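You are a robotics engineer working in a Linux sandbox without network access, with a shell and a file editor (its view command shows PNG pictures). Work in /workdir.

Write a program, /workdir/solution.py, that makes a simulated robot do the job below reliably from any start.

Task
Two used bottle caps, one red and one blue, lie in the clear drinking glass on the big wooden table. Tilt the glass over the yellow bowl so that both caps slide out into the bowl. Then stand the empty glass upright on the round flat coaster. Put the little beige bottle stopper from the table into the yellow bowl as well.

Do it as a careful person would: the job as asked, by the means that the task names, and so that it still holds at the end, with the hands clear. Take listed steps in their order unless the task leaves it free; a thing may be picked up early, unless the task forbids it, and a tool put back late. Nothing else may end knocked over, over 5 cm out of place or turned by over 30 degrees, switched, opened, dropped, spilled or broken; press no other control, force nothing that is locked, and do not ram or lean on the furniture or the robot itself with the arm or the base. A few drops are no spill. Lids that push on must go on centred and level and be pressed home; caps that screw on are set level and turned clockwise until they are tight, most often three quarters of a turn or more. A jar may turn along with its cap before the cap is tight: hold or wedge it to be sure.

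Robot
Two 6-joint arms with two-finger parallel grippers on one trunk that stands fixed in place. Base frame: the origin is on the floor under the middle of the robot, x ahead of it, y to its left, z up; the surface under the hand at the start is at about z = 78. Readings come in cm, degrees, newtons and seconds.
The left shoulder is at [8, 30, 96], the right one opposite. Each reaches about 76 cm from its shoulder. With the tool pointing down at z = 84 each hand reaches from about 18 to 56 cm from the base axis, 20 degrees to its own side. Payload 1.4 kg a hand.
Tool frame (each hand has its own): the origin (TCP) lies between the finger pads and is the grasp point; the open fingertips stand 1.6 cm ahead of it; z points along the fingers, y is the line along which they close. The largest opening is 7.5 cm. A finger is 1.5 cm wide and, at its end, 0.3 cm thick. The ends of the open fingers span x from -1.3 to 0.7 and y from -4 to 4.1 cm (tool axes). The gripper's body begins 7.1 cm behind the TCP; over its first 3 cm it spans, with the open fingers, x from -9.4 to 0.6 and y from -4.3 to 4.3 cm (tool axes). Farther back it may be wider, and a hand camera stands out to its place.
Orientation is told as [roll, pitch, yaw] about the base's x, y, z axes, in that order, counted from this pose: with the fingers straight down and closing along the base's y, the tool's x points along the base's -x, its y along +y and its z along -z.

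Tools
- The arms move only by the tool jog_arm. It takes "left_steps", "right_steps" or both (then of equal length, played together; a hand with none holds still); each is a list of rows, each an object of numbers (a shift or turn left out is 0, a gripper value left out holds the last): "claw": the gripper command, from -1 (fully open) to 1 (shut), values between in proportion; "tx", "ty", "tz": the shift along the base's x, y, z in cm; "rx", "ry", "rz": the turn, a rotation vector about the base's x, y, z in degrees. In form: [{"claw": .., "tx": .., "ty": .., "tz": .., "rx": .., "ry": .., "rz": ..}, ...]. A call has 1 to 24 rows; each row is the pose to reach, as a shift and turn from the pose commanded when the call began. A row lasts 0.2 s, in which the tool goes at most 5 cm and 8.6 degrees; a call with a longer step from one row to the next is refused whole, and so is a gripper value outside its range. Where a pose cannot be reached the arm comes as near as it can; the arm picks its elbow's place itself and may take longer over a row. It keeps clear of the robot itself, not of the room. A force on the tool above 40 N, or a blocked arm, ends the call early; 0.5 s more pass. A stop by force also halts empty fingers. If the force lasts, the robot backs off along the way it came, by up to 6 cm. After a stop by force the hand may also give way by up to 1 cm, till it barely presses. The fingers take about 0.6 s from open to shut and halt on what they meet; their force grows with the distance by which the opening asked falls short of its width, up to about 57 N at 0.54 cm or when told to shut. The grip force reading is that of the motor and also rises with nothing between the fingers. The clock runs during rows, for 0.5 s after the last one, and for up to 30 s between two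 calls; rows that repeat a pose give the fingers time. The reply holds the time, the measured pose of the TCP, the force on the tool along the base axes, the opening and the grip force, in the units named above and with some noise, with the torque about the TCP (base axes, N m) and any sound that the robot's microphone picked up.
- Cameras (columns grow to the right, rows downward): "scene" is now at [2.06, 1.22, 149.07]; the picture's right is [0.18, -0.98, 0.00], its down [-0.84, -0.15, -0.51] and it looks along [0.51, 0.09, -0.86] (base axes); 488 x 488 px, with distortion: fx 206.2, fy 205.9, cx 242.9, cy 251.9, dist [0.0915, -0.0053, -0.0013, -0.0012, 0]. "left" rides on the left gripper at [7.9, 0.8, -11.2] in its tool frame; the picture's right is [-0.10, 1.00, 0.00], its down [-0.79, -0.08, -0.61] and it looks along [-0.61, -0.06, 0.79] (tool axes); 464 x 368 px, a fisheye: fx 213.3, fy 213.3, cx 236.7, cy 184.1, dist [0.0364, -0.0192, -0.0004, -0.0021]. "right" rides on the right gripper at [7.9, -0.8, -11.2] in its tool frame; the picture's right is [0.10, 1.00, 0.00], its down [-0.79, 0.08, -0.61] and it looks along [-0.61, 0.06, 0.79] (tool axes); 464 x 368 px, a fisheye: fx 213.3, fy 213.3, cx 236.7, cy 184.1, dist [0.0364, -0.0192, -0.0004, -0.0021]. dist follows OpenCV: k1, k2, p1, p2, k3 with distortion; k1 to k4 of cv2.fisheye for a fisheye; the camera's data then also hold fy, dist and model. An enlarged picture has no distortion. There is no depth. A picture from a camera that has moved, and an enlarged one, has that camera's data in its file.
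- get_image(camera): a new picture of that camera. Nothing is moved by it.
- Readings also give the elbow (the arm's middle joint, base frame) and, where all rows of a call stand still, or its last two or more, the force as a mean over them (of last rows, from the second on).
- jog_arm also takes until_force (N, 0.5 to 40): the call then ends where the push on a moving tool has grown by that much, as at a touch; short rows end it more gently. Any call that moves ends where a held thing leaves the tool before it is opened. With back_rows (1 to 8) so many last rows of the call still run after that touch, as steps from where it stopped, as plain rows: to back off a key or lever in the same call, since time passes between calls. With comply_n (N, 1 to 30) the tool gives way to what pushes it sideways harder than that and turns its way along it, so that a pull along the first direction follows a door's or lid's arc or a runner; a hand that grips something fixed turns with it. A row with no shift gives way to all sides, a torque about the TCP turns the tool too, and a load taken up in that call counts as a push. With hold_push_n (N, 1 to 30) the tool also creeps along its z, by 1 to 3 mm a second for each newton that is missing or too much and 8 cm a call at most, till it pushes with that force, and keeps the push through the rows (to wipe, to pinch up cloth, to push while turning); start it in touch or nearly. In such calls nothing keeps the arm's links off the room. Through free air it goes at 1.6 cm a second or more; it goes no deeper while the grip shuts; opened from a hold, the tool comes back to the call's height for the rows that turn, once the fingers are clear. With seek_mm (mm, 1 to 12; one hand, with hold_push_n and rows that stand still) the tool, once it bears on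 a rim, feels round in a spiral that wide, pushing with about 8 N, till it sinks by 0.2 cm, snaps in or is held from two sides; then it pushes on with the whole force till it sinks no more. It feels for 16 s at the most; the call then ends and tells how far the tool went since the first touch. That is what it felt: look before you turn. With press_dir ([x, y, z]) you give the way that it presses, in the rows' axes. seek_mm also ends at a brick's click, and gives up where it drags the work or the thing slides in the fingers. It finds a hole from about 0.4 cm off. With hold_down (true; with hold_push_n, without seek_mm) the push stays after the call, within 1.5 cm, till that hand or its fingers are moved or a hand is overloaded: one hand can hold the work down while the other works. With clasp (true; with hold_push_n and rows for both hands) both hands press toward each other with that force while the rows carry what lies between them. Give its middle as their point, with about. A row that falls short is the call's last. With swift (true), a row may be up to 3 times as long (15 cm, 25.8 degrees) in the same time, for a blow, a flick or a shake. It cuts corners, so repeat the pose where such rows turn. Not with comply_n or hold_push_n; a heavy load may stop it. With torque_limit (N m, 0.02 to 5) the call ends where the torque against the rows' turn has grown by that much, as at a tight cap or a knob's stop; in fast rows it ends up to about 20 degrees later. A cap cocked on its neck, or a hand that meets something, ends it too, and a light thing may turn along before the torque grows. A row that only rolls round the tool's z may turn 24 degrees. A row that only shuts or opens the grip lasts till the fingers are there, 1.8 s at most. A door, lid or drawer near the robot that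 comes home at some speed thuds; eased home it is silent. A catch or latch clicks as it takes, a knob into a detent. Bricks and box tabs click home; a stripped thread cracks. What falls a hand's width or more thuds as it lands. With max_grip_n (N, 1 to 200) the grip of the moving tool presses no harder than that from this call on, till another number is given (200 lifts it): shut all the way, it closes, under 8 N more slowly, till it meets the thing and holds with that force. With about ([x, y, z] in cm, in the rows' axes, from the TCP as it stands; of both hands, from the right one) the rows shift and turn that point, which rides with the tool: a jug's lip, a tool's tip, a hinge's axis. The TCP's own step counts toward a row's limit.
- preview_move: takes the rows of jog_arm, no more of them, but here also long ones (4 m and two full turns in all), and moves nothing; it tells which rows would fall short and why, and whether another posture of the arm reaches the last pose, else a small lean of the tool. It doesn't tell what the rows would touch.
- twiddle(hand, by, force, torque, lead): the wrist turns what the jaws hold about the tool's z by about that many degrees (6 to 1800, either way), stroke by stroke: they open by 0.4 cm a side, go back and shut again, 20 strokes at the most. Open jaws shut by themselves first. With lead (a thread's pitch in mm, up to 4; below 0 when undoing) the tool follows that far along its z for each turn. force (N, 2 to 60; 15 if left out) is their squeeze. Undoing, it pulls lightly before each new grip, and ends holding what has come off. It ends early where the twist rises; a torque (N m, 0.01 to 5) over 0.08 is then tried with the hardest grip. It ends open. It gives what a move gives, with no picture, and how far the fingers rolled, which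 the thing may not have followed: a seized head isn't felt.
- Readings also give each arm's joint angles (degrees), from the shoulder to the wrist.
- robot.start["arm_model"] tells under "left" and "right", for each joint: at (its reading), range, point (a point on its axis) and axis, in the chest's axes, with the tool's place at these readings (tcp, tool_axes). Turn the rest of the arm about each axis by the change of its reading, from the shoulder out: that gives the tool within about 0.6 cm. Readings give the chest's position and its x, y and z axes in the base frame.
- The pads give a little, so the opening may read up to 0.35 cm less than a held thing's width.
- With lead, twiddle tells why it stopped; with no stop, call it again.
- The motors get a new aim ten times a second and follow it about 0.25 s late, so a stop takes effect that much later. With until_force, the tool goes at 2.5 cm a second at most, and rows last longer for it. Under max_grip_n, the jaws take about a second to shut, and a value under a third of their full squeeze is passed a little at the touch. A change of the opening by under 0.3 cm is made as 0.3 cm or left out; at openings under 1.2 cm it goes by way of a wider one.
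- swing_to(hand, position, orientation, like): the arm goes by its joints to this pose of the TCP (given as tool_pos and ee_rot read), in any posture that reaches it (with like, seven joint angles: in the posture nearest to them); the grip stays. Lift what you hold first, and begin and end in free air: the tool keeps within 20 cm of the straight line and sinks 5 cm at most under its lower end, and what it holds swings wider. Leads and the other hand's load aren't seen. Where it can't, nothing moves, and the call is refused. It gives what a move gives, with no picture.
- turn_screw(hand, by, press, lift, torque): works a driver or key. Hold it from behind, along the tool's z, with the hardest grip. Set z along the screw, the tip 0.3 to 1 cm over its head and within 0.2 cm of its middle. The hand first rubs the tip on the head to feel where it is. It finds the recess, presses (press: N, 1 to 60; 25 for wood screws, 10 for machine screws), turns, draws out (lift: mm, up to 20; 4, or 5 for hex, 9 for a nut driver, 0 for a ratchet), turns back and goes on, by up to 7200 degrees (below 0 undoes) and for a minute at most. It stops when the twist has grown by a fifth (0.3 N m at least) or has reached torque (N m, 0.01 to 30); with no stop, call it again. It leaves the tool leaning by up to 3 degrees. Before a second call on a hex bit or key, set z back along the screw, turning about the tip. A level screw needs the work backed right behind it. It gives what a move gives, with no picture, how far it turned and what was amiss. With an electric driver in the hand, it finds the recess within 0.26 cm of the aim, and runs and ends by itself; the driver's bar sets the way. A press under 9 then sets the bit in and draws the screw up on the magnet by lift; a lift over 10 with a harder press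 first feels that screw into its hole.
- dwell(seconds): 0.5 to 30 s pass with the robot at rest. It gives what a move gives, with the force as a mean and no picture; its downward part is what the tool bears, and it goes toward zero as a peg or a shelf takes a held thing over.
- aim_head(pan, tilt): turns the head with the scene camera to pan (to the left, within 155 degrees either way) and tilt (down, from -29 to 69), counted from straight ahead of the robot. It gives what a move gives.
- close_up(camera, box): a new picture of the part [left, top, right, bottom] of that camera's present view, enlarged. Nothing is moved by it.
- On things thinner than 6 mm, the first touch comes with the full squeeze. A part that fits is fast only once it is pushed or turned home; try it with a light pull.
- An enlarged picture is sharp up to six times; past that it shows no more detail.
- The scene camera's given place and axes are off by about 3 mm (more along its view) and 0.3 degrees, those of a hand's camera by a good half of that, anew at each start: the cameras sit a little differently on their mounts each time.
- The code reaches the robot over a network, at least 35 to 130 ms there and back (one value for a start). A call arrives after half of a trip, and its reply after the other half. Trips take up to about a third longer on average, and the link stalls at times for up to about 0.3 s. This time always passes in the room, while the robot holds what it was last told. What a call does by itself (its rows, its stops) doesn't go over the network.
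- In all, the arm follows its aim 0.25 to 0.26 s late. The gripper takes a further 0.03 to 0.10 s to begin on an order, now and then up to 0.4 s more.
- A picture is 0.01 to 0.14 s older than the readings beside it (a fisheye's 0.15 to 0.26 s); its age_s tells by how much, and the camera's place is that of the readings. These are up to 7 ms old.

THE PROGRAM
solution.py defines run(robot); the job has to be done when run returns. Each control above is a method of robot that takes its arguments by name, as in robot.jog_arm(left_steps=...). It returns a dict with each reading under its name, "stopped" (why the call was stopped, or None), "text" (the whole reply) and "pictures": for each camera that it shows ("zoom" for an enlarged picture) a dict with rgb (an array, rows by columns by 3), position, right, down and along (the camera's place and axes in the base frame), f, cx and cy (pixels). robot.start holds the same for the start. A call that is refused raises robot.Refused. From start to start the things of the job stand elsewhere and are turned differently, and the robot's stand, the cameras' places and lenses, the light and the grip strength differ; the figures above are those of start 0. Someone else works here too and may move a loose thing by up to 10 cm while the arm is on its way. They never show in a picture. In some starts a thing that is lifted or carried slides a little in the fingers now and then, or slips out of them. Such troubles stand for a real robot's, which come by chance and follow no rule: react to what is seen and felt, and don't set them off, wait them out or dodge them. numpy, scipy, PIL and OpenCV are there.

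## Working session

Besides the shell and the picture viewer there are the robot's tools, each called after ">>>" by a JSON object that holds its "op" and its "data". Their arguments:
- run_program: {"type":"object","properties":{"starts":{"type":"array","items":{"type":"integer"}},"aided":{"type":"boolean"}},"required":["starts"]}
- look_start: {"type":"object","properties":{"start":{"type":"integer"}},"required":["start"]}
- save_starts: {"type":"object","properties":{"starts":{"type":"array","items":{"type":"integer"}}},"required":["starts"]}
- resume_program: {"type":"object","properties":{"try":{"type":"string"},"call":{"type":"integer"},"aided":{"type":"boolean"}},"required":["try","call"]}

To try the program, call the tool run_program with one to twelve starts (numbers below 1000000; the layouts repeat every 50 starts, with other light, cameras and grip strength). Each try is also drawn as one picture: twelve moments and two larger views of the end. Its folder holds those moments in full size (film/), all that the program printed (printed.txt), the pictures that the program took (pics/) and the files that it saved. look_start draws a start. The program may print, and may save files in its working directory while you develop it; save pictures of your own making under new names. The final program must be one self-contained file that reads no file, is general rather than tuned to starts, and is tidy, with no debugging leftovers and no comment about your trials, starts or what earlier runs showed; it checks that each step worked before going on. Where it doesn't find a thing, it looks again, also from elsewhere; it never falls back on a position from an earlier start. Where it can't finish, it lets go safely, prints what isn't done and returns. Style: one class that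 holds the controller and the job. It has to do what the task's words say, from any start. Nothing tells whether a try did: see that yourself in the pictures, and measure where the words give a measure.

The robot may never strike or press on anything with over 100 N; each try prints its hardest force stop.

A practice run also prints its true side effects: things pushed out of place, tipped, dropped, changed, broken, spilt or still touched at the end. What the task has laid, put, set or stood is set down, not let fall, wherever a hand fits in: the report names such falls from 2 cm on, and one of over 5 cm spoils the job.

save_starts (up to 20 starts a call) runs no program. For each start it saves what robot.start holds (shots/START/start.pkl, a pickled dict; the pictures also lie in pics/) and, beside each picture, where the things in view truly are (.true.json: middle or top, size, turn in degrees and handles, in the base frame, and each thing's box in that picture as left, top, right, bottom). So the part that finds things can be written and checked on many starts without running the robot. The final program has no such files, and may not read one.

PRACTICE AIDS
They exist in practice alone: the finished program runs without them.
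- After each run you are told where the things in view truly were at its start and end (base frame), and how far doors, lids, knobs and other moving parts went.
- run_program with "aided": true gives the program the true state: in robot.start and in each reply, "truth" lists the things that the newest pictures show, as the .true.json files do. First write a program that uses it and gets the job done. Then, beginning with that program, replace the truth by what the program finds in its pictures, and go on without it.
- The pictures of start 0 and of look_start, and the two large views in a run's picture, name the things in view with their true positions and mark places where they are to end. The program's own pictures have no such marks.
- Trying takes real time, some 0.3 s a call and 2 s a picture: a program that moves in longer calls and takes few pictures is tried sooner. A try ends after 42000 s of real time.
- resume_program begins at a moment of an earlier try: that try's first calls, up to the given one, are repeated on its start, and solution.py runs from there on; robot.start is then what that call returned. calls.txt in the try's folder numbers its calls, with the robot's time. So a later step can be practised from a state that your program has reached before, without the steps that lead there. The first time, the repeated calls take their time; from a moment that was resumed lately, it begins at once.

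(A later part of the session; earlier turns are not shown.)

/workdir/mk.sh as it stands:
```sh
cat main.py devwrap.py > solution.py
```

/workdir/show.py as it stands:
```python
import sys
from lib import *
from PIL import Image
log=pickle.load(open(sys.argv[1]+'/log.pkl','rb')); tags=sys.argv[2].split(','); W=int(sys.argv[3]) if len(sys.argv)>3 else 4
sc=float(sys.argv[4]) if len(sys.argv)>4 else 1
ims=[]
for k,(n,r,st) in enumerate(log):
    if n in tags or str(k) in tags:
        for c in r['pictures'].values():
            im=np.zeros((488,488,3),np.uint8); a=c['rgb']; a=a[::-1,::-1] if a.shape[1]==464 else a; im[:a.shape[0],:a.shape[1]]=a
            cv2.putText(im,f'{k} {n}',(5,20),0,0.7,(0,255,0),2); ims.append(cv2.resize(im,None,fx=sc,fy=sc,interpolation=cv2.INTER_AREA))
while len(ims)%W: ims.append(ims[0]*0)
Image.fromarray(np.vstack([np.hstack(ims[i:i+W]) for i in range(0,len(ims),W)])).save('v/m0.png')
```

```bash
cd /workdir && sed -n 318,650p main.py
```

```text
        trial = dict(picture, pose=picture["pose"] @ turn("x", nod))
        for search, step, tolerance in ((28, 14, 0.5), (12, 14, 0.3), (5, 11, 0.2)):
            pairs = match_grain(pattern, trial, search, step)
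            if len(pairs) < 8:
                break
            trial["pose"], agreeing = fit_camera(trial, pairs, tolerance)
        else:
            if agreeing >= max(14, 0.6 * len(pairs)):
                return trial["pose"]
    return None


def upright_hold(pitch, height, ahead):
    """The pose in the tool frame of a standing thing that a hand takes from behind.

    The fingers point down by pitch, and the thing's axis passes `ahead` of the TCP at `height`.
    """
    return np.linalg.inv(shift(z=height) @ turn("y", 90 + pitch) @ shift(z=-ahead))


# The ways to hold a thing, the best first.
HOLDS = {
    "glass": [upright_hold(33, 4.2, 0.5), upright_hold(40, 3.6, 0.9), upright_hold(27, 5.5, 0.4)],
    "cork": [upright_hold(pitch, 2.5, 0.3) for pitch in (65, 55, 78, 45, 36)],
}
# Stations of the hand about a thing's place, as (ahead, left, up) from where it grips.
WAYS = {
    "glass": {"above": (-9, 0, 10), "before": (-9.5, 0, 3), "back": (-6.5, 0, 2), "near": (-3.5, 0, 1),
              "over": (0, 0, 2.5), "lifted": (-1, 0, 8), "at": (0, 0, 0)},
    "cork": {"above": (-2, 0, 11), "before": (0, 0, 6.5), "near": (0, 0, 3.5), "over": (0, 0, 2.2),
             "at": (0, 0, 0)},
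}
# Opening before the grip, its force, and the widths between which the thing is in the fingers.
GRIPS = {"glass": (OPENING, 40, 5.0, 6.9), "cork": (4.6, 20, 1.5, 2.7)}
# The tilt at which the caps still lie safe, and how far short of the bowl's middle the lip stays.
POUR_START, POUR_LEAD = 65, 3.0


class Job:
    """The controller of the two arms, and the job done with it."""

    def __init__(self, robot):
        self.robot = robot
        self.state = robot.start
        self.arm = {hand: self.measure_arm(hand) for hand in HANDS}
        self.command = {hand: self.joints(hand) for hand in HANDS}
        self.heading = {hand: np.zeros(6) for hand in HANDS}
        self.trim = {hand: np.zeros(6) for hand in HANDS}
        self.error = {hand: np.zeros(6) for hand in HANDS}
        self.held = {hand: None for hand in HANDS}
        self.hold = {hand: np.eye(4) for hand in HANDS}
        self.width = {hand: 0.0 for hand in HANDS}
        self.places = {}
        self.view = None
        self.pattern = None
        self.caps_poured = False
        self.cork_put = False

    # ------------------------------------------------------------ kinematics

    def measure_arm(self, hand):
        """Link lengths and joint ranges, from the arm's model."""
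        model = self.state["arm_model"][hand]
        at = np.delete(model["at"], 2)
        base, shoulder, elbow, wrist, swivel, roll = np.delete(model["point"], 2, axis=0)
        pointing = np.array(model["axis"][6])
        centre = roll + pointing * ((swivel - roll) @ pointing)
        forearm = wrist - elbow
        return {
            "side": 1 if hand == "left" else -1,
            "base": np.r_[base[:2], shoulder[2]] + self.state["chest position"],
            "lengths": [np.linalg.norm((shoulder - base)[:2]), np.linalg.norm(elbow - shoulder),
                        np.linalg.norm(forearm), np.linalg.norm(centre - wrist)],
            "bend": at[1] + at[2] - np.degrees(np.arctan2(np.linalg.norm(forearm[:2]), forearm[2])),
            "tool": np.array(model["tool_axes"]) @ (model["tcp"] - centre),
            "range": np.delete(model["range"], 2, axis=0).T,
        }

    def chain(self, hand, q):
        """The poses of the elbow, the two wrist joints and the tool at these joint angles."""
        arm = self.arm[hand]
        offset, upper, fore, link = arm["lengths"]
        elbow = (shift(*arm["base"]) @ turn("z", -arm["side"] * q[0]) @ shift(offset)
                 @ turn("y", q[1]) @ shift(z=upper))
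        wrist = elbow @ turn("y", q[2] - arm["bend"]) @ shift(z=fore)
        swivel = wrist @ turn("y", q[3] + arm["bend"]) @ shift(z=link)
        tool = (swivel @ turn("x", arm["side"] * (90 - q[4])) @ turn("z", -arm["side"] * q[5])
                @ shift(*arm["tool"]))
        return elbow, wrist, swivel, tool

    def pose_at(self, hand, q):
        """Where the tool truly is when the joints read q."""
        return displaced(self.chain(hand, q)[3], self.error[hand])

    def solve(self, hand, pose, margin=0.5):
        """The joint readings that bring the tool truly to pose, or None."""
        arm = self.arm[hand]
        offset, upper, fore, link = arm["lengths"]
        pose = displaced(pose, -self.error[hand])
        centre = apply(pose, -arm["tool"]) - arm["base"]
        azimuth = np.degrees(np.arctan2(centre[1], centre[0]))
        m = turn("z", -azimuth) @ pose
        pitch = (np.arctan2(m[0, 2], m[2, 2]) + np.pi / 4) % (2 * np.pi) - np.pi / 4
        out = np.hypot(*centre[:2]) - offset - link * np.sin(pitch)
        up = centre[2] - link * np.cos(pitch)
        cosine = (out ** 2 + up ** 2 - upper ** 2 - fore ** 2) / (2 * upper * fore)
        if abs(cosine) > np.cos(np.radians(6 + 3 * margin)):
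            return None
        fold = np.arccos(cosine)
        q2 = np.degrees(np.arctan2(out, up) - np.arctan2(fore * np.sin(fold), upper + fore * cosine))
        q3 = np.degrees(fold) + arm["bend"]
        q = np.array([-arm["side"] * azimuth, q2, q3, np.degrees(pitch) - q2 - q3,
                      90 + arm["side"] * np.degrees(np.arcsin(np.clip(m[1, 2], -1, 1))),
                      -arm["side"] * np.degrees(np.arctan2(m[1, 0], m[1, 1]))])
        return q if self.leeway(hand, q) >= margin else None

    def leeway(self, hand, q):
        low, high = self.arm[hand]["range"]
        return min((q - low).min(), (high - q).min())

    def joints(self, hand):
        return np.delete(self.state[hand + "_joint angles"], 2)

    def read_pose(self, hand):
        roll, pitch, yaw = self.state[hand + "_ee_rot"]
        return (shift(*self.state[hand + "_tool_pos"]) @ turn("z", yaw) @ turn("y", pitch)
                @ turn("x", roll) @ turn("y", 180))

    def pose(self, hand):
        return displaced(self.read_pose(hand), self.error[hand])

    def gap(self, hand):
        return self.state[hand + "_finger_gap"]

    # ------------------------------------------------------------ motion

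    def jog(self, hand, commands, gap=None, **options):
        """Send joint angles as rows of tool poses; a stop or a lost load ends the step."""
        for first in range(0, len(commands), 24):
            part = commands[first:first + 24]
            start = self.chain(hand, self.command[hand])[3]
            rows = []
            for q in part:
                change = difference(start, self.chain(hand, q)[3])
                rows.append(dict(zip(("tx", "ty", "tz", "rx", "ry", "rz"), change.tolist())))
                if gap is not None:
                    rows[-1]["claw"] = float(1 - 2 * gap / OPENING)
            self.state = self.robot.jog_arm(**{hand + "_steps": rows}, **options)
            self.command[hand] = part[-1]
            astray = abs(self.joints(hand) - part[-1]).max() > 8
            if self.state["stopped"] or astray:
                self.command[hand] = self.joints(hand)
                self.heading[hand], self.trim[hand] = np.zeros(6), np.zeros(6)
            if self.held[hand] and self.gap(hand) < self.width[hand] - 0.9:
                name, self.held[hand] = self.held[hand], None
                raise RuntimeError(f"the {name} slipped out of the {hand} hand")
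            if self.state["stopped"] or astray:
                raise RuntimeError(f"the {hand} arm was held up: {self.state['stopped'] or 'it left its path'}")

    def follow(self, hand, path, gap=None):
        """Go through joint readings, leading each joint by its friction and sag."""
        low, high = self.arm[hand]["range"]
        lead = self.trim[hand] + SAG * (self.held[hand] == "glass")
        last, commands = self.joints(hand), []
        for q in path:
            moving = abs(q - last) > 0.12
            self.heading[hand] = np.where(moving, np.sign(q - last), self.heading[hand])
            last = np.where(moving, q, last)
            commands.append(np.clip(q + lead + FRICTION * self.heading[hand], low + 0.2, high - 0.2))
        rows, previous = [], self.command[hand]
        for q in commands:
            change = difference(self.chain(hand, previous)[3], self.chain(hand, q)[3])
            count = row_count(change, 4.4, 7.6)
            rows += list(np.linspace(previous, q, count + 1)[1:])
            previous = q
        self.jog(hand, rows + rows[-1:], gap)

    def through_poses(self, hand, poses, gap=None):
        path = [self.solve(hand, pose) for pose in poses]
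        if any(q is None for q in path):
            raise RuntimeError(f"a pose is out of the {hand} arm's reach")
        self.follow(hand, path, gap)

    def line(self, hand, goal, step=1.5, gap=None):
        """Move the tool on a straight line."""
        start = self.pose(hand)
        change = difference(start, goal)
        shares = np.linspace(0, 1, row_count(change, step, 3 * step) + 1)[1:]
        self.through_poses(hand, [displaced(start, change * s) for s in shares], gap)

    def settle(self, hand, goal, tolerance):
        """Take out what friction has left between the readings and the goal."""
        for _ in range(4):
            miss = difference(self.pose(hand), goal)
            target = self.solve(hand, goal)
            if target is None or (np.linalg.norm(miss[:3]) < tolerance and np.linalg.norm(miss[3:]) < 1.5):
                return
            short = target - self.joints(hand)
            self.trim[hand] = np.clip(self.trim[hand] + 0.8 * short * (abs(short) > 0.12), -1.2, 1.2)
            self.follow(hand, [target])

    def align(self, hand, goal, tolerance=0.2):
        """Bring the tool to a pose near by, going by the hand's camera."""
        self.sight(hand)
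        miss = difference(self.pose(hand), goal)
        if np.linalg.norm(miss[:3]) > 0.5 or np.linalg.norm(miss[3:]) > 2:
            self.line(hand, goal, 0.8)
        self.settle(hand, goal, tolerance)

    def arc(self, hand, start, goal):
        """A path by the joints that stays clear of the things and above the bowl's rim."""
        ends = min(self.headroom(hand, q) for q in (start, goal))
        samples = [self.chain(hand, q)[3] for q in np.linspace(start, goal, 13)]
        count = sum(row_count(12 * difference(a, b), 2.6, 5) for a, b in zip(samples, samples[1:])) // 12
        shares = (1 - np.cos(np.linspace(0, np.pi, count + 3)[1:])) / 2
        for rise in range(0, 25, 4):
            path = [start + (goal - start) * s + np.array([0, -rise, 0, 0, 0, 0]) * np.sin(np.pi * s)
                    for s in shares]
            if min(self.headroom(hand, q) for q in path) >= min(ends - 0.3, 2.0):
                break
        return path

    def travel(self, hand, goal, gap=None):
        """Go by the joints to a pose in free air."""
        target = self.solve(hand, goal)
        if target is None:
            raise RuntimeError(f"a pose is out of the {hand} arm's reach")
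        self.trim[hand] = np.zeros(6)
        self.follow(hand, self.arc(hand, self.joints(hand), target), gap)

    def rise(self, hand):
        """Lift the hand and its load above the things, drawing back where the reach ends."""
        pose = self.pose(hand)
        lift = TABLE + SOLIDS["bowl"][2] + 2.5 - apply(pose, self.load_points(hand))[:, 2].min()
        if lift > 0.5:
            inward = self.arm[hand]["base"][:2] - pose[:2, 3]
            for back in (0, 2, 4, 7):
                goal = shift(*inward * back / np.linalg.norm(inward), lift) @ pose
                if self.solve(hand, goal, 1.5) is not None:
                    return self.line(hand, goal, 1.2)

    def park(self, hand):
        """Take the arm out of the head camera's view of the table."""
        if abs(self.joints(hand) - PARKED).max() > 5:
            if self.places:
                self.rise(hand)
            self.trim[hand] = np.zeros(6)
            self.follow(hand, self.arc(hand, self.joints(hand), PARKED))

    def set_fingers(self, hand, gap, **options):
        self.jog(hand, [self.command[hand]] * 3, gap, **options)

    # ------------------------------------------------------------ clearance

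    def load_points(self, hand):
        """Points on the hand and on what it holds, in the tool frame."""
        if not self.held[hand]:
            return hand_points(OPENING)
        return np.vstack([hand_points(round(self.width[hand], 1)),
                          apply(self.hold[hand], solid_points(self.held[hand], 6, 16))])

    def clearance(self, points, without=()):
        """The least distance of points from the things on the table."""
        return min([distance_to(name, place, points).min()
                    for name, place in self.places.items() if name not in without] + [20.0])

    def headroom(self, hand, q):
        points = apply(self.pose_at(hand, q), self.load_points(hand))
        return min(self.clearance(points, [self.held[hand]]), points[:, 2].min() - TABLE - SOLIDS["bowl"][2])

    # ------------------------------------------------------------ seeing

    def prepared(self, picture):
        return dict(picture, pose=camera_pose(picture), **layers(picture))

    def close_up(self, centre, radius):
        """An enlarged picture of the head camera that shows a place and so much around it."""
        corners = [np.array(centre) + [x, y, 0] for x in (-radius, radius) for y in (-radius, radius)]
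        pixels = project(self.view, corners)
        rows, columns = self.view["rgb"].shape[:2]
        side = int(np.clip(np.ptp(pixels, axis=0).max(), 60, min(rows, columns)))
        middle = (pixels.min(axis=0) + pixels.max(axis=0)) / 2
        left, top = np.clip(middle - side / 2, 0, [columns - side, rows - side]).astype(int).tolist()
        reply = self.robot.close_up(camera="scene", box=[left, top, left + side, top + side])
        return self.prepared(reply["pictures"]["zoom"])

    def survey(self):
        """With the arms out of the way, map the table's grain and find the things."""
        for hand in HANDS:
            self.park(hand)
        if self.view is None:
            self.state = self.robot.aim_head(pan=0, tilt=55)
            self.view = self.prepared(self.robot.get_image(camera="scene")["pictures"]["scene"])
        centres = [np.array([52.0, y, TABLE]) for y in (32, 0, -32)]
        pictures = [self.close_up(centre, 23) for centre in centres]
        grid = level_grid(MAP_CORNER, MAP_SIZE, TABLE)
        seen = [sample(p, cv2.erode(p["wood"].astype(np.uint8), np.ones((5, 5))), grid) > 0.99 for p in pictures]
        total = sum(grain(sample(p, p["grey"], grid), valid) for p, valid in zip(pictures, seen))
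        self.pattern = (total / np.maximum(sum(seen), 1)).astype(np.float32)
        self.places = {}
        for name in SOLIDS:
            if name not in self.held.values():
                score, place = max((find(p, name, c, 32) for p, c in zip(pictures, centres)), key=lambda f: f[0])
                if score > FOUND[name]:
                    self.places[name] = place

    def sight(self, hand):
        """Take a picture with the hand's camera and learn from it where the hand truly is."""
        picture = self.prepared(self.robot.get_image(camera=hand)["pictures"][hand])
        read = self.read_pose(hand)
        mount = np.linalg.inv(read) @ picture["pose"]
        picture["pose"] = self.pose(hand) @ mount
        found = register(self.pattern, picture)
        picture["sure"] = False
        if found is not None:
            error = difference(read, found @ np.linalg.inv(mount))
            if np.linalg.norm(error[:3]) < 4 and np.linalg.norm(error[3:]) < 14:
                self.error[hand] = error
                picture.update(pose=found, sure=True)
        return picture

    def look(self, hand, name):
        """Where a thing is now, by the hand's camera or else the head's; None if neither sees it."""
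        last = self.places[name]
        picture = self.sight(hand)
        if picture["sure"] and name != "glass":
            score, place = find(picture, name, last, 12)
            if score > FOUND[name]:
                return place
        score, place = find(self.close_up(last + [0, 0, SOLIDS[name][2]], 14), name, last, 12)
        return place if score > FOUND[name] else None

    def has_moved(self, hand, name, tolerance):
```

View /workdir/start0/pics/000_scene.png

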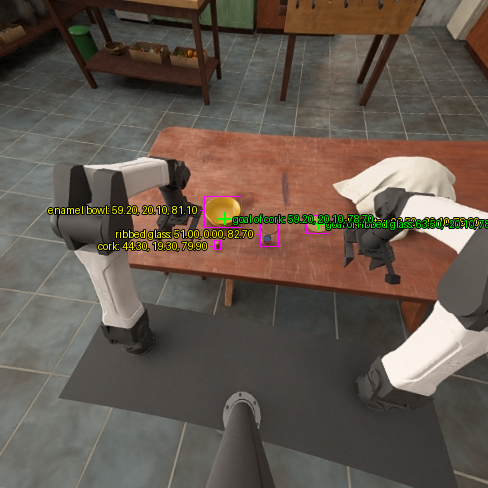

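```bash
cd /workdir && sh mk.sh && python -c "import ast;ast.parse(open('solution.py').read())"
```

```text
(no output)
```

>>> {"op": "run_program", "data": {"starts": [0,1,2,3], "aided": true}}

```text
start 0: the program ran to its end; ended at 187 s after 136 calls; force stops 0; side effects: none; picture: runs/008_start0/film.png
truly, at the start (base frame, cm): ribbed glass middle [51.0, 0.0, 82.7], turned 90.0 degrees; enamel bowl middle [59.2, 20.1, 81.1], turned 83.0 degrees; cork coaster middle [63.5, -20.1, 78.3], turned 62.0 degrees; cork middle [44.3, 19.3, 79.9], turned -72.0 degrees
truly, at the end (base frame, cm): ribbed glass middle [63.8, -20.1, 83.3], turned 64.0 degrees; enamel bowl middle [59.2, 20.1, 81.1], turned 83.0 degrees; used crown cap middle [60.7, 20.1, 78.7], turned 34.0 degrees; used crown cap middle [57.5, 21.9, 78.7], turned -40.0 degrees; cork coaster middle [63.5, -20.1, 78.3], turned 62.0 degrees; cork middle [57.1, 19.5, 79.5], turned -85.0 degrees

start 1: the program ran to its end; ended at 263 s after 158 calls; force stops 0; side effects: glass tipped; glass is still touched; picture: runs/008_start1/film.png
truly, at the start (base frame, cm): ribbed glass middle [51.0, 0.0, 82.7], turned 90.0 degrees; enamel bowl middle [59.5, 30.0, 81.1], turned 97.0 degrees; cork coaster middle [56.7, -14.9, 78.3], turned -83.0 degrees; cork middle [44.8, 3.5, 79.9], turned -66.0 degrees
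truly, at the end (base frame, cm): ribbed glass middle [58.8, 21.7, 89.5], turned -177.0 degrees; enamel bowl middle [59.0, 30.1, 81.1], turned 92.0 degrees; used crown cap middle [59.2, 28.2, 78.7], turned -172.0 degrees; used crown cap middle [61.5, 30.0, 78.7], turned 130.0 degrees; cork coaster middle [56.7, -14.9, 78.3], turned -83.0 degrees; cork middle [44.8, 3.5, 79.9], turned -66.0 degrees
Traceback (most recent call last):
  File "solution.py", line 962, in run
    try: job.run()
         ~~~~~~~^^
  File "solution.py", line 903, in run
    self.pour()
    ~~~~~~~~~^^
  File "solution.py", line 947, in w
    r=fn(*a,**k)
  File "solution.py", line 891, in pour
    raise RuntimeError("a cap stays in the glass")
RuntimeError: a cap stays in the glass

start 2: the program ran to its end; ended at 275 s after 175 calls; force stops 0; side effects: glass tipped; glass is still touched; picture: runs/008_start2/film.png
truly, at the start (base frame, cm): ribbed glass middle [51.0, -5.0, 82.7], turned 90.0 degrees; enamel bowl middle [59.6, 27.6, 81.1], turned -115.0 degrees; cork coaster middle [47.9, -37.6, 78.3], turned 51.0 degrees; cork middle [53.0, 4.3, 79.9], turned -37.0 degrees
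truly, at the end (base frame, cm): ribbed glass middle [59.2, 19.0, 90.3], turned -174.0 degrees; enamel bowl middle [59.6, 27.6, 81.1], turned -115.0 degrees; used crown cap middle [60.1, 29.3, 78.7], turned 26.0 degrees; used crown cap middle [61.1, 26.0, 78.7], turned -156.0 degrees; cork coaster middle [47.9, -37.6, 78.3], turned 51.0 degrees; cork middle [53.0, 4.3, 79.9], turned -37.0 degrees
Traceback (most recent call last):
  File "solution.py", line 962, in run
    try: job.run()
         ~~~~~~~^^
  File "solution.py", line 903, in run
    self.pour()
    ~~~~~~~~~^^
  File "solution.py", line 947, in w
    r=fn(*a,**k)
  File "solution.py", line 891, in pour
    raise RuntimeError("a cap stays in the glass")
RuntimeError: a cap stays in the glass

start 3: the program ran to its end; ended at 135 s after 79 calls; force stops 0; side effects: none; picture: runs/008_start3/film.png
truly, at the start (base frame, cm): ribbed glass middle [51.0, 0.0, 82.7], turned 90.0 degrees; enamel bowl middle [52.3, 22.7, 81.1], turned -50.0 degrees; cork coaster middle [49.6, -17.6, 78.3], turned 108.0 degrees; cork middle [42.5, 6.0, 79.9], turned -156.0 degrees
truly, at the end (base frame, cm): ribbed glass middle [51.0, 0.0, 82.7], turned 90.0 degrees; enamel bowl middle [52.3, 22.7, 81.1], turned -50.0 degrees; cork coaster middle [49.6, -17.6, 78.3], turned 108.0 degrees; cork middle [42.5, 6.0, 79.9], turned -156.0 degrees
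  self.pour()
    ~~~~~~~~~^^
  File "solution.py", line 947, in w
    r=fn(*a,**k)
  File "solution.py", line 867, in pour
    self.take(hand, "glass")
    ~~~~~~~~~^^^^^^^^^^^^^^^
  File "solution.py", line 947, in w
    r=fn(*a,**k)
  File "solution.py", line 723, in take
    raise RuntimeError(f"the {name} doesn't stay where it was seen")
RuntimeError: the glass doesn't stay where it was seen
```

```bash
cd /workdir && cat runs/008_start0/trace.txt; echo; head -60 runs/008_start3/trace.txt
```

```text
0 >> survey
1    truth ribbed glass [51.0, 0.0, 82.7] 0
1    truth enamel bowl [59.2, 20.1, 81.1] 0
1    truth cork coaster [63.5, -20.1, 78.3] 0
1    truth cork [44.3, 19.3, 79.9] 0
7    find pic glass [52.0, 32.0, 78.0] 32 -> (0.12,[21.11, 10.21, 78.0]) 
7    find pic glass [52.0, 0.0, 78.0] 32 -> (0.87,[51.1, 0.23, 78.0]) 
7    find pic glass [52.0, -32.0, 78.0] 32 -> (0.14,[63.29, -58.87, 78.0]) 
7    find pic bowl [52.0, 32.0, 78.0] 32 -> (0.69,[59.47, 20.36, 78.0]) 
7    find pic bowl [52.0, 0.0, 78.0] 32 -> (0.63,[59.49, 20.15, 78.0]) 
7    find pic bowl [52.0, -32.0, 78.0] 32 -> (0.17,[62.54, -43.72, 78.0]) 
7    find pic coaster [52.0, 32.0, 78.0] 32 -> (0.16,[26.85, 13.36, 78.0]) 
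7    find pic coaster [52.0, 0.0, 78.0] 32 -> (0.93,[63.67, -19.9, 78.0]) 
7    find pic coaster [52.0, -32.0, 78.0] 32 -> (0.92,[63.71, -19.9, 78.0]) 
7    find pic cork [52.0, 32.0, 78.0] 32 -> (0.78,[44.41, 19.61, 78.0]) 
7    find pic cork [52.0, 0.0, 78.0] 32 -> (0.45,[28.93, 10.28, 78.0]) 
7    find pic cork [52.0, -32.0, 78.0] 32 -> (0.35,[61.02, -22.62, 78.0]) 
7    survey -> None {glass:[51.1, 0.23, 78.0],bowl:[59.47, 20.36, 78.0],coaster:[63.67, -19.9, 78.0],cork:[44.41, 19.61, 78.0]}
7 >> pour
7 >> take left glass
10    sight left -> pic True [-0.09, 1.05, -0.57, 1.0, 0.84, 1.32] gap 7.49
11    find pic glass [51.1, 0.23, 78.0] 12 -> (0.54,[51.08, 0.2, 78.0]) 
11    look left glass -> [51.08, 0.2, 78.0] 
13    sight left -> pic True [0.01, 1.07, -0.59, 1.0, 0.84, 1.27] gap 7.49
14    find pic glass [51.08, 0.2, 78.0] 12 -> (0.86,[51.09, 0.22, 78.0]) 
14    look left glass -> [51.09, 0.22, 78.0] 
16    sight left -> pic True [-0.04, 1.0, -0.61, 0.92, 0.89, 1.15] gap 7.49
17    align left P[47.81, 2.38, 83.47] -> None [-0.02, 0.05, -0.06, 0.11, -0.13, 0.2]
19    sight left -> pic True [-0.1, 0.82, -0.64, 1.04, 0.89, 1.12] gap 7.49
19    align left P[50.74, 0.45, 82.47] 0.25 -> None [0.04, -0.08, 0.04, 0.33, -0.07, 0.06]
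22    truth ribbed glass [50.1, 0.5, 89.0] 4
23    plan_pour left 112 -> (30,70) 
24    truth ribbed glass [55.9, 11.5, 89.9] 64
25    sight left -> pic True [-0.14, 0.22, -0.22, 1.46, 1.3, 0.69] gap 6.12
25    find pic bowl [59.47, 20.36, 78.0] 12 -> (0.46,[59.05, 20.04, 78.0]) 
25    look left bowl -> [59.05, 20.04, 78.0] 
26    truth ribbed glass [55.6, 12.1, 87.3] 73
27    sight left -> pic True [-0.11, 0.21, -0.23, 1.4, 1.55, 0.66] gap 6.12
29    truth ribbed glass [55.9, 12.0, 87.6] 73
30    truth ribbed glass [56.2, 11.8, 88.3] 74
30    align left P[55.98, 12.01, 88.66] 0.40 -> None [0.05, -0.09, -0.06, -0.05, 0.03, 0.08]
31    truth ribbed glass [57.3, 13.8, 91.6] 110
32    truth ribbed glass [57.2, 13.9, 92.0] 111
34    truth ribbed glass [56.0, 12.0, 88.2] 72
35    truth ribbed glass [55.9, 11.8, 90.3] 65
36    sight left -> pic True [-0.06, 0.52, -0.36, 1.36, 1.47, 1.07] gap 6.12
36    caps_in_glass left pic -> False 
36 >> put left fn coaster
36 >> pass_over left
36 >> put left fn
37    truth ribbed glass [41.7, 5.7, 90.7] 2
38    truth ribbed glass [49.0, 0.5, 83.3] 2
39    sight left -> pic True [-0.16, 0.89, -0.67, 1.16, 1.11, 0.93] gap 6.12
41    truth ribbed glass [49.8, -0.1, 84.3] 1
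42    truth ribbed glass [49.9, -0.2, 84.8] 0
42    align left P[49.71, 0.16, 85.02] 0.30 -> None [-0.11, 0.07, -0.21, 0.16, 0.31, -0.03]
45    truth ribbed glass [49.9, -0.2, 84.2] 0
47    truth ribbed glass [50.0, -0.3, 83.6] 0
49    truth ribbed glass [50.0, -0.3, 83.0] 0
53    touch_down left P[49.71, 0.16, 82.52] -> None [0.09, -0.08, 0.1, -0.28, -0.24, -0.02]
56 >> survey
61    find pic glass [52.0, 32.0, 78.0] 32 -> (0.14,[53.22, 20.1, 78.0]) 
61    find pic glass [52.0, 0.0, 78.0] 32 -> (0.86,[50.19, -0.12, 78.0]) 
61    find pic glass [52.0, -32.0, 78.0] 32 -> (0.14,[63.29, -58.89, 78.0]) 
61    find pic bowl [52.0, 32.0, 78.0] 32 -> (0.71,[59.43, 20.39, 78.0]) 
61    find pic bowl [52.0, 0.0, 78.0] 32 -> (0.63,[59.48, 20.17, 78.0]) 
61    find pic bowl [52.0, -32.0, 78.0] 32 -> (0.17,[62.52, -43.75, 78.0]) 
61    find pic coaster [52.0, 32.0, 78.0] 32 -> (0.20,[59.4, 19.22, 78.0]) 
61    find pic coaster [52.0, 0.0, 78.0] 32 -> (0.93,[63.68, -19.89, 78.0]) 
61    find pic coaster [52.0, -32.0, 78.0] 32 -> (0.92,[63.71, -19.89, 78.0]) 
61    find pic cork [52.0, 32.0, 78.0] 32 -> (0.77,[44.41, 19.62, 78.0]) 
61    find pic cork [52.0, 0.0, 78.0] 32 -> (0.46,[28.95, 10.27, 78.0]) 
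61    find pic cork [52.0, -32.0, 78.0] 32 -> (0.35,[60.97, -22.61, 78.0]) 
61    survey -> None {glass:[50.19, -0.12, 78.0],bowl:[59.43, 20.39, 78.0],coaster:[63.68, -19.89, 78.0],cork:[44.41, 19.62, 78.0]}
61 >> take right glass
64    sight right -> pic True [-0.81, 0.59, 1.93, 0.8, -5.19, 1.35] gap 7.49
65    find pic glass [50.19, -0.12, 78.0] 12 -> (0.52,[50.19, -0.13, 78.0]) 
65    look right glass -> [50.19, -0.13, 78.0] 
67    sight right -> pic True [-0.77, 0.88, 1.8, 0.71, -5.25, 1.74] gap 7.49
68    find pic glass [50.19, -0.13, 78.0] 12 -> (0.87,[50.18, -0.13, 78.0]) 
68    look right glass -> [50.18, -0.13, 78.0] 
70    sight right -> pic True [-0.79, 0.85, 1.78, 0.68, -5.31, 1.78] gap 7.49
71    align right P[46.94, -2.32, 83.47] -> None [0.02, 0.16, 0.1, 0.11, 0.08, -0.13]
73    sight right -> pic True [-0.69, 0.72, 1.75, 0.61, -5.01, 1.5] gap 7.49
73    align right P[49.84, -0.36, 82.47] 0.25 -> None [0.03, 0.03, -0.01, -0.14, 0.04, -0.12]
76    truth ribbed glass [49.3, -0.7, 89.2] 3
76 >> put right fn coaster
77    truth ribbed glass [53.8, -22.2, 91.3] 5
78    sight right -> pic True [-0.72, 0.38, 1.57, -1.36, -4.68, 1.93] gap 6.19
78    find pic coaster [63.68, -19.89, 78.0] 12 -> (0.89,[63.78, -19.86, 78.0]) 
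78    look right coaster -> [63.78, -19.86, 78.0] 
79    truth ribbed glass [62.5, -20.3, 84.1] 3
80    sight right -> pic True [-0.82, 0.36, 1.53, -1.51, -4.79, 1.86] gap 6.19
81    truth ribbed glass [62.8, -20.2, 84.4] 3
82    truth ribbed glass [63.4, -20.1, 85.1] 1
83    truth ribbed glass [63.7, -20.2, 85.4] 1
85    align right P[63.56, -19.89, 85.7] 0.30 -> None [-0.11, -0.21, -0.27, -0.52, 0.17, 0.0]
89    truth ribbed glass [63.6, -20.2, 84.7] 0
91    truth ribbed glass [63.6, -20.2, 84.0] 0
93    truth ribbed glass [63.7, -20.2, 83.5] 0
96    touch_down right P[63.56, -19.89, 83.2] -> None [0.11, -0.06, -0.01, 0.05, -0.37, -0.1]
99 >> survey
103    find pic glass [52.0, 32.0, 78.0] 32 -> (0.14,[53.22, 20.1, 78.0]) 
103    find pic glass [52.0, 0.0, 78.0] 32 -> (0.86,[64.52, -20.15, 78.0]) 
103    find pic glass [52.0, -32.0, 78.0] 32 -> (0.87,[64.52, -20.15, 78.0]) 
103    find pic bowl [52.0, 32.0, 78.0] 32 -> (0.71,[59.44, 20.38, 78.0]) 
103    find pic bowl [52.0, 0.0, 78.0] 32 -> (0.62,[59.48, 20.17, 78.0]) 
103    find pic bowl [52.0, -32.0, 78.0] 32 -> (0.17,[62.52, -43.75, 78.0]) 
103    find pic coaster [52.0, 32.0, 78.0] 32 -> (0.20,[59.39, 19.24, 78.0]) 
103    find pic coaster [52.0, 0.0, 78.0] 32 -> (0.75,[63.62, -19.86, 78.0]) 
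103    find pic coaster [52.0, -32.0, 78.0] 32 -> (0.76,[63.64, -19.86, 78.0]) 
103    find pic cork [52.0, 32.0, 78.0] 32 -> (0.77,[44.41, 19.62, 78.0]) 
103    find pic cork [52.0, 0.0, 78.0] 32 -> (0.50,[28.96, 10.29, 78.0]) 
103    find pic cork [52.0, -32.0, 78.0] 32 -> (0.39,[61.24, -22.71, 78.0]) 
103    survey -> None {glass:[64.52, -20.15, 78.0],bowl:[59.44, 20.38, 78.0],coaster:[63.64, -19.86, 78.0],cork:[44.41, 19.62, 78.0]}
103 >> take left cork
105    sight left -> pic True [-0.28, 0.84, -0.07, 1.11, 0.73, 1.06] gap 4.69
105    find pic cork [44.41, 19.62, 78.0] 12 -> (0.78,[44.48, 19.64, 78.0]) 
105    look left cork -> [44.48, 19.64, 78.0] 
107    sight left -> pic True [-0.28, 0.76, -0.07, 1.07, 0.78, 0.97] gap 4.69
107    find pic cork [44.48, 19.64, 78.0] 12 -> (0.80,[44.46, 19.66, 78.0]) 
107    look left cork -> [44.46, 19.66, 78.0] 
109    sight left -> pic True [-0.28, 0.74, -0.02, 1.08, 0.81, 0.95] gap 4.69
109    align left P[44.34, 19.69, 84.27] -> None [0.01, -0.08, 0.09, 0.11, 0.04, -0.28]
111    sight left -> pic True [-0.32, 0.62, -0.04, 1.06, 0.81, 0.71] gap 4.69
111    align left P[44.34, 19.69, 80.77] 0.25 -> None [0.02, -0.03, 0.02, 0.13, 0.13, 0.09]
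114    truth cork [44.2, 19.4, 88.2] 1
114 >> put left fn bowl
115    truth cork [57.2, 20.0, 91.3] 1
116    sight left -> pic True [-0.25, 0.4, -0.08, 1.04, 1.02, 0.72] gap 2.1
116    find pic bowl [59.44, 20.38, 78.0] 12 -> (0.65,[59.2, 20.33, 78.0]) 
116    look left bowl -> [59.2, 20.33, 78.0] 
117    truth cork [59.0, 19.9, 82.7] 0
118    sight left -> pic True [-0.28, 0.39, -0.11, 0.93, 1.07, 0.69] gap 2.1
118    align left P[58.95, 20.37, 83.2] 0.30 -> None [-0.01, -0.02, 0.17, -0.2, -0.11, -0.19]
121    truth cork [59.0, 19.9, 82.0] 0
123    truth cork [59.0, 19.9, 81.4] 0
125    truth cork [59.0, 19.9, 80.9] 0
129    touch_down left P[58.95, 20.37, 81.0] -> None [0.0, 0.01, 0.61, -0.09, -0.03, 0.15]
130    truth cork [57.1, 19.5, 79.5] 90
132 >> survey
136    find pic glass [52.0, 32.0, 78.0] 32 -> (0.15,[53.18, 18.76, 78.0]) 
136    find pic glass [52.0, 0.0, 78.0] 32 -> (0.86,[64.52, -20.15, 78.0]) 
136    find pic glass [52.0, -32.0, 78.0] 32 -> (0.87,[64.52, -20.15, 78.0]) 
136    find pic bowl [52.0, 32.0, 78.0] 32 -> (0.71,[59.44, 20.38, 78.0]) 
136    find pic bowl [52.0, 0.0, 78.0] 32 -> (0.62,[59.48, 20.17, 78.0]) 
136    find pic bowl [52.0, -32.0, 78.0] 32 -> (0.17,[62.53, -43.76, 78.0]) 
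136    find pic coaster [52.0, 32.0, 78.0] 32 -> (0.21,[59.33, 19.21, 78.0]) 
136    find pic coaster [52.0, 0.0, 78.0] 32 -> (0.75,[63.63, -19.87, 78.0]) 
136    find pic coaster [52.0, -32.0, 78.0] 32 -> (0.76,[63.64, -19.86, 78.0]) 
136    find pic cork [52.0, 32.0, 78.0] 32 -> (0.32,[68.59, 16.47, 78.0]) 
136    find pic cork [52.0, 0.0, 78.0] 32 -> (0.47,[28.98, 10.28, 78.0]) 
136    find pic cork [52.0, -32.0, 78.0] 32 -> (0.39,[61.1, -22.65, 78.0]) 
136    survey -> None {glass:[64.52, -20.15, 78.0],bowl:[59.44, 20.38, 78.0],coaster:[63.64, -19.86, 78.0]}

0 >> survey
1    truth ribbed glass [51.0, 0.0, 82.7] 0
1    truth enamel bowl [52.3, 22.7, 81.1] 0
1    truth cork coaster [49.6, -17.6, 78.3] 0
1    truth cork [42.5, 6.0, 79.9] 0
7    find pic glass [52.0, 32.0, 78.0] 32 -> (0.14,[45.51, 18.38, 78.0]) 
7    find pic glass [52.0, 0.0, 78.0] 32 -> (0.83,[51.34, 0.05, 78.0]) 
7    find pic glass [52.0, -32.0, 78.0] 32 -> (0.15,[43.25, -15.91, 78.0]) 
7    find pic bowl [52.0, 32.0, 78.0] 32 -> (0.73,[52.57, 22.58, 78.0]) 
7    find pic bowl [52.0, 0.0, 78.0] 32 -> (0.46,[52.57, 22.38, 78.0]) 
7    find pic bowl [52.0, -32.0, 78.0] 32 -> (0.17,[63.07, -43.76, 78.0]) 
7    find pic coaster [52.0, 32.0, 78.0] 32 -> (0.22,[52.27, 21.49, 78.0]) 
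7    find pic coaster [52.0, 0.0, 78.0] 32 -> (0.93,[50.16, -17.51, 78.0]) 
7    find pic coaster [52.0, -32.0, 78.0] 32 -> (0.93,[50.16, -17.5, 78.0]) 
7    find pic cork [52.0, 32.0, 78.0] 32 -> (0.51,[29.26, 9.96, 78.0]) 
7    find pic cork [52.0, 0.0, 78.0] 32 -> (0.82,[42.91, 6.04, 78.0]) 
7    find pic cork [52.0, -32.0, 78.0] 32 -> (0.36,[47.55, -20.22, 78.0]) 
7    survey -> None {glass:[51.34, 0.05, 78.0],bowl:[52.57, 22.58, 78.0],coaster:[50.16, -17.51, 78.0],cork:[42.91, 6.04, 78.0]}
7 >> pour
7 >> take left glass
10    sight left -> pic True [0.96, 1.34, -1.03, 4.73, 4.18, -2.17] gap 7.51
11    find pic glass [51.34, 0.05, 78.0] 12 -> (0.14,[47.92, -7.69, 78.0]) 
11    look left glass -> None 
11 >> survey
16    find pic glass [52.0, 32.0, 78.0] 32 -> (0.14,[45.51, 18.39, 78.0]) 
16    find pic glass [52.0, 0.0, 78.0] 32 -> (0.83,[51.34, 0.05, 78.0]) 
16    find pic glass [52.0, -32.0, 78.0] 32 -> (0.15,[63.91, -58.88, 78.0]) 
16    find pic bowl [52.0, 32.0, 78.0] 32 -> (0.72,[52.55, 22.56, 78.0]) 
16    find pic bowl [52.0, 0.0, 78.0] 32 -> (0.45,[52.56, 22.37, 78.0]) 
16    find pic bowl [52.0, -32.0, 78.0] 32 -> (0.17,[63.07, -43.77, 78.0]) 
16    find pic coaster [52.0, 32.0, 78.0] 32 -> (0.23,[52.29, 21.59, 78.0]) 
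16    find pic coaster [52.0, 0.0, 78.0] 32 -> (0.93,[50.16, -17.51, 78.0]) 
16    find pic coaster [52.0, -32.0, 78.0] 32 -> (0.93,[50.15, -17.5, 78.0]) 
16    find pic cork [52.0, 32.0, 78.0] 32 -> (0.30,[53.21, 22.12, 78.0]) 
16    find pic cork [52.0, 0.0, 78.0] 32 -> (0.83,[42.94, 6.05, 78.0]) 
16    find pic cork [52.0, -32.0, 78.0] 32 -> (0.36,[47.56, -20.21, 78.0]) 
16    survey -> None {glass:[51.34, 0.05, 78.0],bowl:[52.55, 22.56, 78.0],coaster:[50.16, -17.51, 78.0],cork:[42.94, 6.05, 78.0]}
19    sight left -> pic True [0.99, 1.31, -1.15, 5.07, 4.09, -2.07] gap 7.51
20    find pic glass [51.34, 0.05, 78.0] 12 -> (0.21,[54.32, -9.18, 78.0]) 
20    look left glass -> None 
20 >> survey
25    find pic glass [52.0, 32.0, 78.0] 32 -> (0.13,[45.52, 18.39, 78.0]) 
25    find pic glass [52.0, 0.0, 78.0] 32 -> (0.83,[51.34, 0.05, 78.0]) 
25    find pic glass [52.0, -32.0, 78.0] 32 -> (0.15,[43.25, -15.91, 78.0]) 
25    find pic bowl [52.0, 32.0, 78.0] 32 -> (0.72,[52.55, 22.56, 78.0]) 
25    find pic bowl [52.0, 0.0, 78.0] 32 -> (0.45,[52.56, 22.37, 78.0]) 
25    find pic bowl [52.0, -32.0, 78.0] 32 -> (0.17,[63.08, -43.76, 78.0]) 
25    find pic coaster [52.0, 32.0, 78.0] 32 -> (0.22,[52.35, 21.58, 78.0]) 
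25    find pic coaster [52.0, 0.0, 78.0] 32 -> (0.93,[50.16, -17.52, 78.0]) 
25    find pic coaster [52.0, -32.0, 78.0] 32 -> (0.93,[50.15, -17.51, 78.0]) 
25    find pic cork [52.0, 32.0, 78.0] 32 -> (0.55,[29.04, 9.9, 78.0]) 
25    find pic cork [52.0, 0.0, 78.0] 32 -> (0.83,[42.93, 6.04, 78.0]) 
25    find pic cork [52.0, -32.0, 78.0] 32 -> (0.36,[47.55, -20.22, 78.0]) 
25    survey -> None {glass:[51.34, 0.05, 78.0],bowl:[52.55, 22.56, 78.0],coaster:[50.16, -17.52, 78.0],cork:[42.93, 6.04, 78.0]}
28    sight left -> pic True [0.99, 1.32, -1.13, 5.05, 4.07, -2.1] gap 7.51
29    find pic glass [51.34, 0.05, 78.0] 12 -> (0.16,[54.23, -8.69, 78.0]) 
29    look left glass -> None 
29 >> survey
34    find pic glass [52.0, 32.0, 78.0] 32 -> (0.13,[45.52, 18.4, 78.0]) 
34    find pic glass [52.0, 0.0, 78.0] 32 -> (0.83,[51.34, 0.05, 78.0]) 
```

View /workdir/runs/008_start0/film.png

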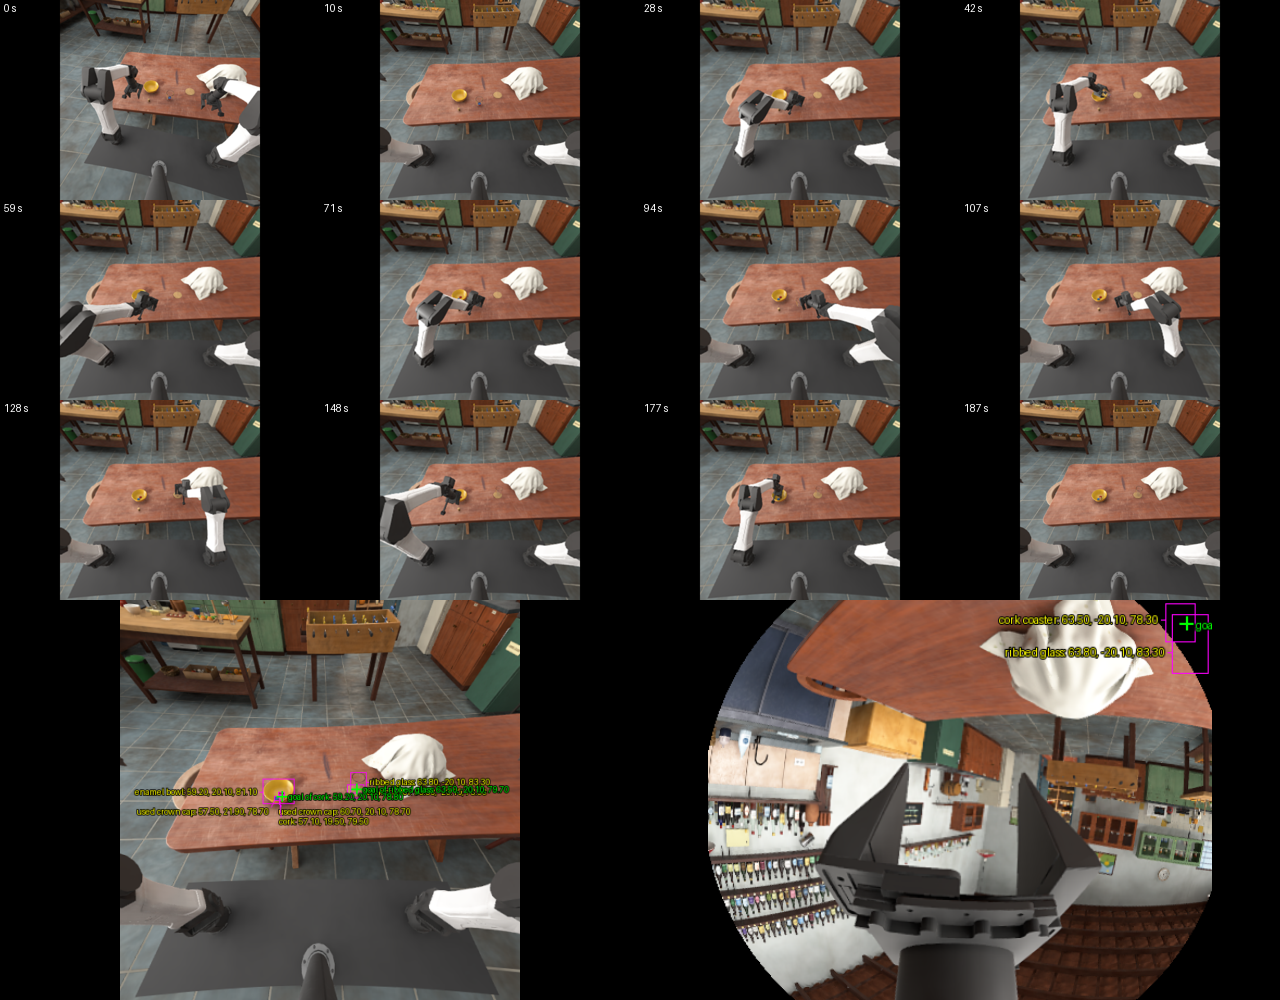

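```bash
cd /workdir && grep -v "find pic" runs/008_start1/trace.txt | sed -n 1,75p; python show.py runs/008_start1 left 4 0.7
```

```text
0 >> survey
1    truth ribbed glass [51.0, 0.0, 82.7] 0
1    truth enamel bowl [59.5, 30.0, 81.1] 0
1    truth cork coaster [56.7, -14.9, 78.3] 0
1    truth cork [44.8, 3.5, 79.9] 0
7    survey -> None {glass:[50.4, -0.29, 78.0],bowl:[59.12, 29.73, 78.0],coaster:[56.13, -15.16, 78.0],cork:[44.28, 3.33, 78.0]}
7 >> pour
7 >> take left glass
10    sight left -> pic True [-1.35, 0.09, 0.36, 0.2, -1.75, -3.17] gap 7.5
11    look left glass -> [50.38, -0.31, 78.0] 
13    sight left -> pic True [-1.47, -0.09, 0.36, 0.13, -1.56, -3.65] gap 7.5
14    look left glass -> [50.39, -0.3, 78.0] 
16    sight left -> pic True [-1.42, -0.0, 0.33, 0.2, -1.69, -3.39] gap 7.5
16    align left P[46.94, 1.56, 83.47] -> None [-0.08, 0.13, 0.02, 0.05, 0.04, 0.29]
18    sight left -> pic True [-1.37, 0.05, 0.3, 0.18, -1.64, -3.44] gap 7.5
18    align left P[50.02, -0.1, 82.47] 0.25 -> None [0.15, 0.01, 0.02, 0.02, 0.09, 0.34]
21    truth ribbed glass [50.3, 0.6, 89.1] 3
22    plan_pour left 112 -> (30,80) 
23    truth ribbed glass [57.9, 21.5, 89.8] 62
24    sight left -> pic True [-1.16, -0.23, 0.85, -1.24, -2.37, -2.94] gap 5.85
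24    look left bowl -> [58.84, 29.32, 78.0] 
25    truth ribbed glass [57.4, 21.8, 87.1] 69
26    sight left -> pic True [-1.17, -0.1, 0.94, -1.25, -2.78, -2.79] gap 5.85
28    truth ribbed glass [57.8, 21.7, 87.3] 70
29    truth ribbed glass [58.2, 21.7, 88.0] 70
29    align left P[57.21, 20.86, 88.6] 0.40 -> None [0.1, -0.04, -0.05, -0.02, -0.01, 0.2]
30    truth ribbed glass [58.4, 24.1, 91.3] 105
31    truth ribbed glass [58.3, 24.2, 91.7] 106
33    truth ribbed glass [57.8, 21.7, 87.6] 68
34    truth ribbed glass [57.9, 21.3, 89.8] 61
35    sight left -> pic True [-1.13, 0.02, 0.79, -1.32, -2.23, -2.62] gap 5.85
35    caps_in_glass left pic -> True 
36    plan_pour left 124 -> (30,80) 
37    truth ribbed glass [57.5, 21.3, 89.1] 61
38    sight left -> pic True [-1.09, 0.04, 0.82, -1.38, -2.25, -2.59] gap 5.85
39    look left bowl -> None 
39 >> survey
40    truth ribbed glass [56.9, 21.4, 89.4] 60
41    truth ribbed glass [37.3, 52.4, 116.7] 4
44    survey -> None {bowl:[59.1, 29.69, 78.0],coaster:[56.12, -15.15, 78.0],cork:[44.27, 3.32, 78.0]}
45    plan_pour left 124 -> (30,80) 
46    truth ribbed glass [57.9, 21.8, 89.3] 60
47    sight left -> pic True [-1.08, 0.04, 1.18, -1.23, -2.8, -2.67] gap 5.85
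47    look left bowl -> [58.78, 29.42, 78.0] 
48    truth ribbed glass [57.3, 21.5, 86.6] 69
49    sight left -> pic True [-1.16, -0.08, 0.92, -1.23, -2.9, -2.89] gap 5.85
51    truth ribbed glass [58.0, 21.7, 87.7] 69
51    align left P[57.15, 20.96, 88.6] 0.40 -> None [0.02, 0.12, -0.38, 0.38, 0.22, 0.2]
52    truth ribbed glass [58.3, 24.2, 90.9] 105
53    truth ribbed glass [58.5, 25.4, 92.7] 118
55    truth ribbed glass [57.8, 21.7, 87.3] 68
56    truth ribbed glass [57.9, 21.5, 89.4] 61
57    sight left -> pic True [-1.14, 0.05, 0.79, -1.32, -2.24, -2.63] gap 5.85
57    caps_in_glass left pic -> True 
58    plan_pour left 135 -> (20,90) 
59    truth ribbed glass [58.8, 21.3, 89.0] 60
60    sight left -> pic True [-0.96, -0.11, 0.82, -1.84, -1.98, -2.51] gap 5.85
61    look left bowl -> [58.79, 29.61, 78.0] 
62    truth ribbed glass [58.6, 21.6, 86.7] 69
63    sight left -> pic True [-1.03, -0.22, 0.91, -1.66, -2.45, -2.7] gap 5.85
64    truth ribbed glass [58.6, 21.8, 87.2] 69
65    truth ribbed glass [59.6, 21.8, 88.2] 69
65    align left P[58.71, 20.98, 88.64] 0.40 -> None [0.27, 0.11, 0.18, 0.13, -0.6, 0.23]
66    truth ribbed glass [59.1, 24.5, 89.6] 105
67    truth ribbed glass [58.8, 26.7, 92.9] 128
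69    truth ribbed glass [59.3, 21.8, 87.5] 67
70    truth ribbed glass [59.4, 21.6, 89.5] 61
71    sight left -> pic True [-0.97, -0.1, 0.8, -1.71, -2.02, -2.53] gap 5.85
71    caps_in_glass left pic -> True 
72    plan_pour left 135 -> (20,90) 
73    truth ribbed glass [59.0, 21.6, 88.7] 60
74    sight left -> pic True [-0.95, -0.1, 0.78, -1.81, -1.94, -2.49] gap 5.85
75    look left bowl -> [58.65, 29.58, 78.0] 
76    truth ribbed glass [58.5, 21.7, 86.7] 69
77    sight left -> pic True [-1.02, -0.21, 0.92, -1.69, -2.43, -2.68] gap 5.85
```

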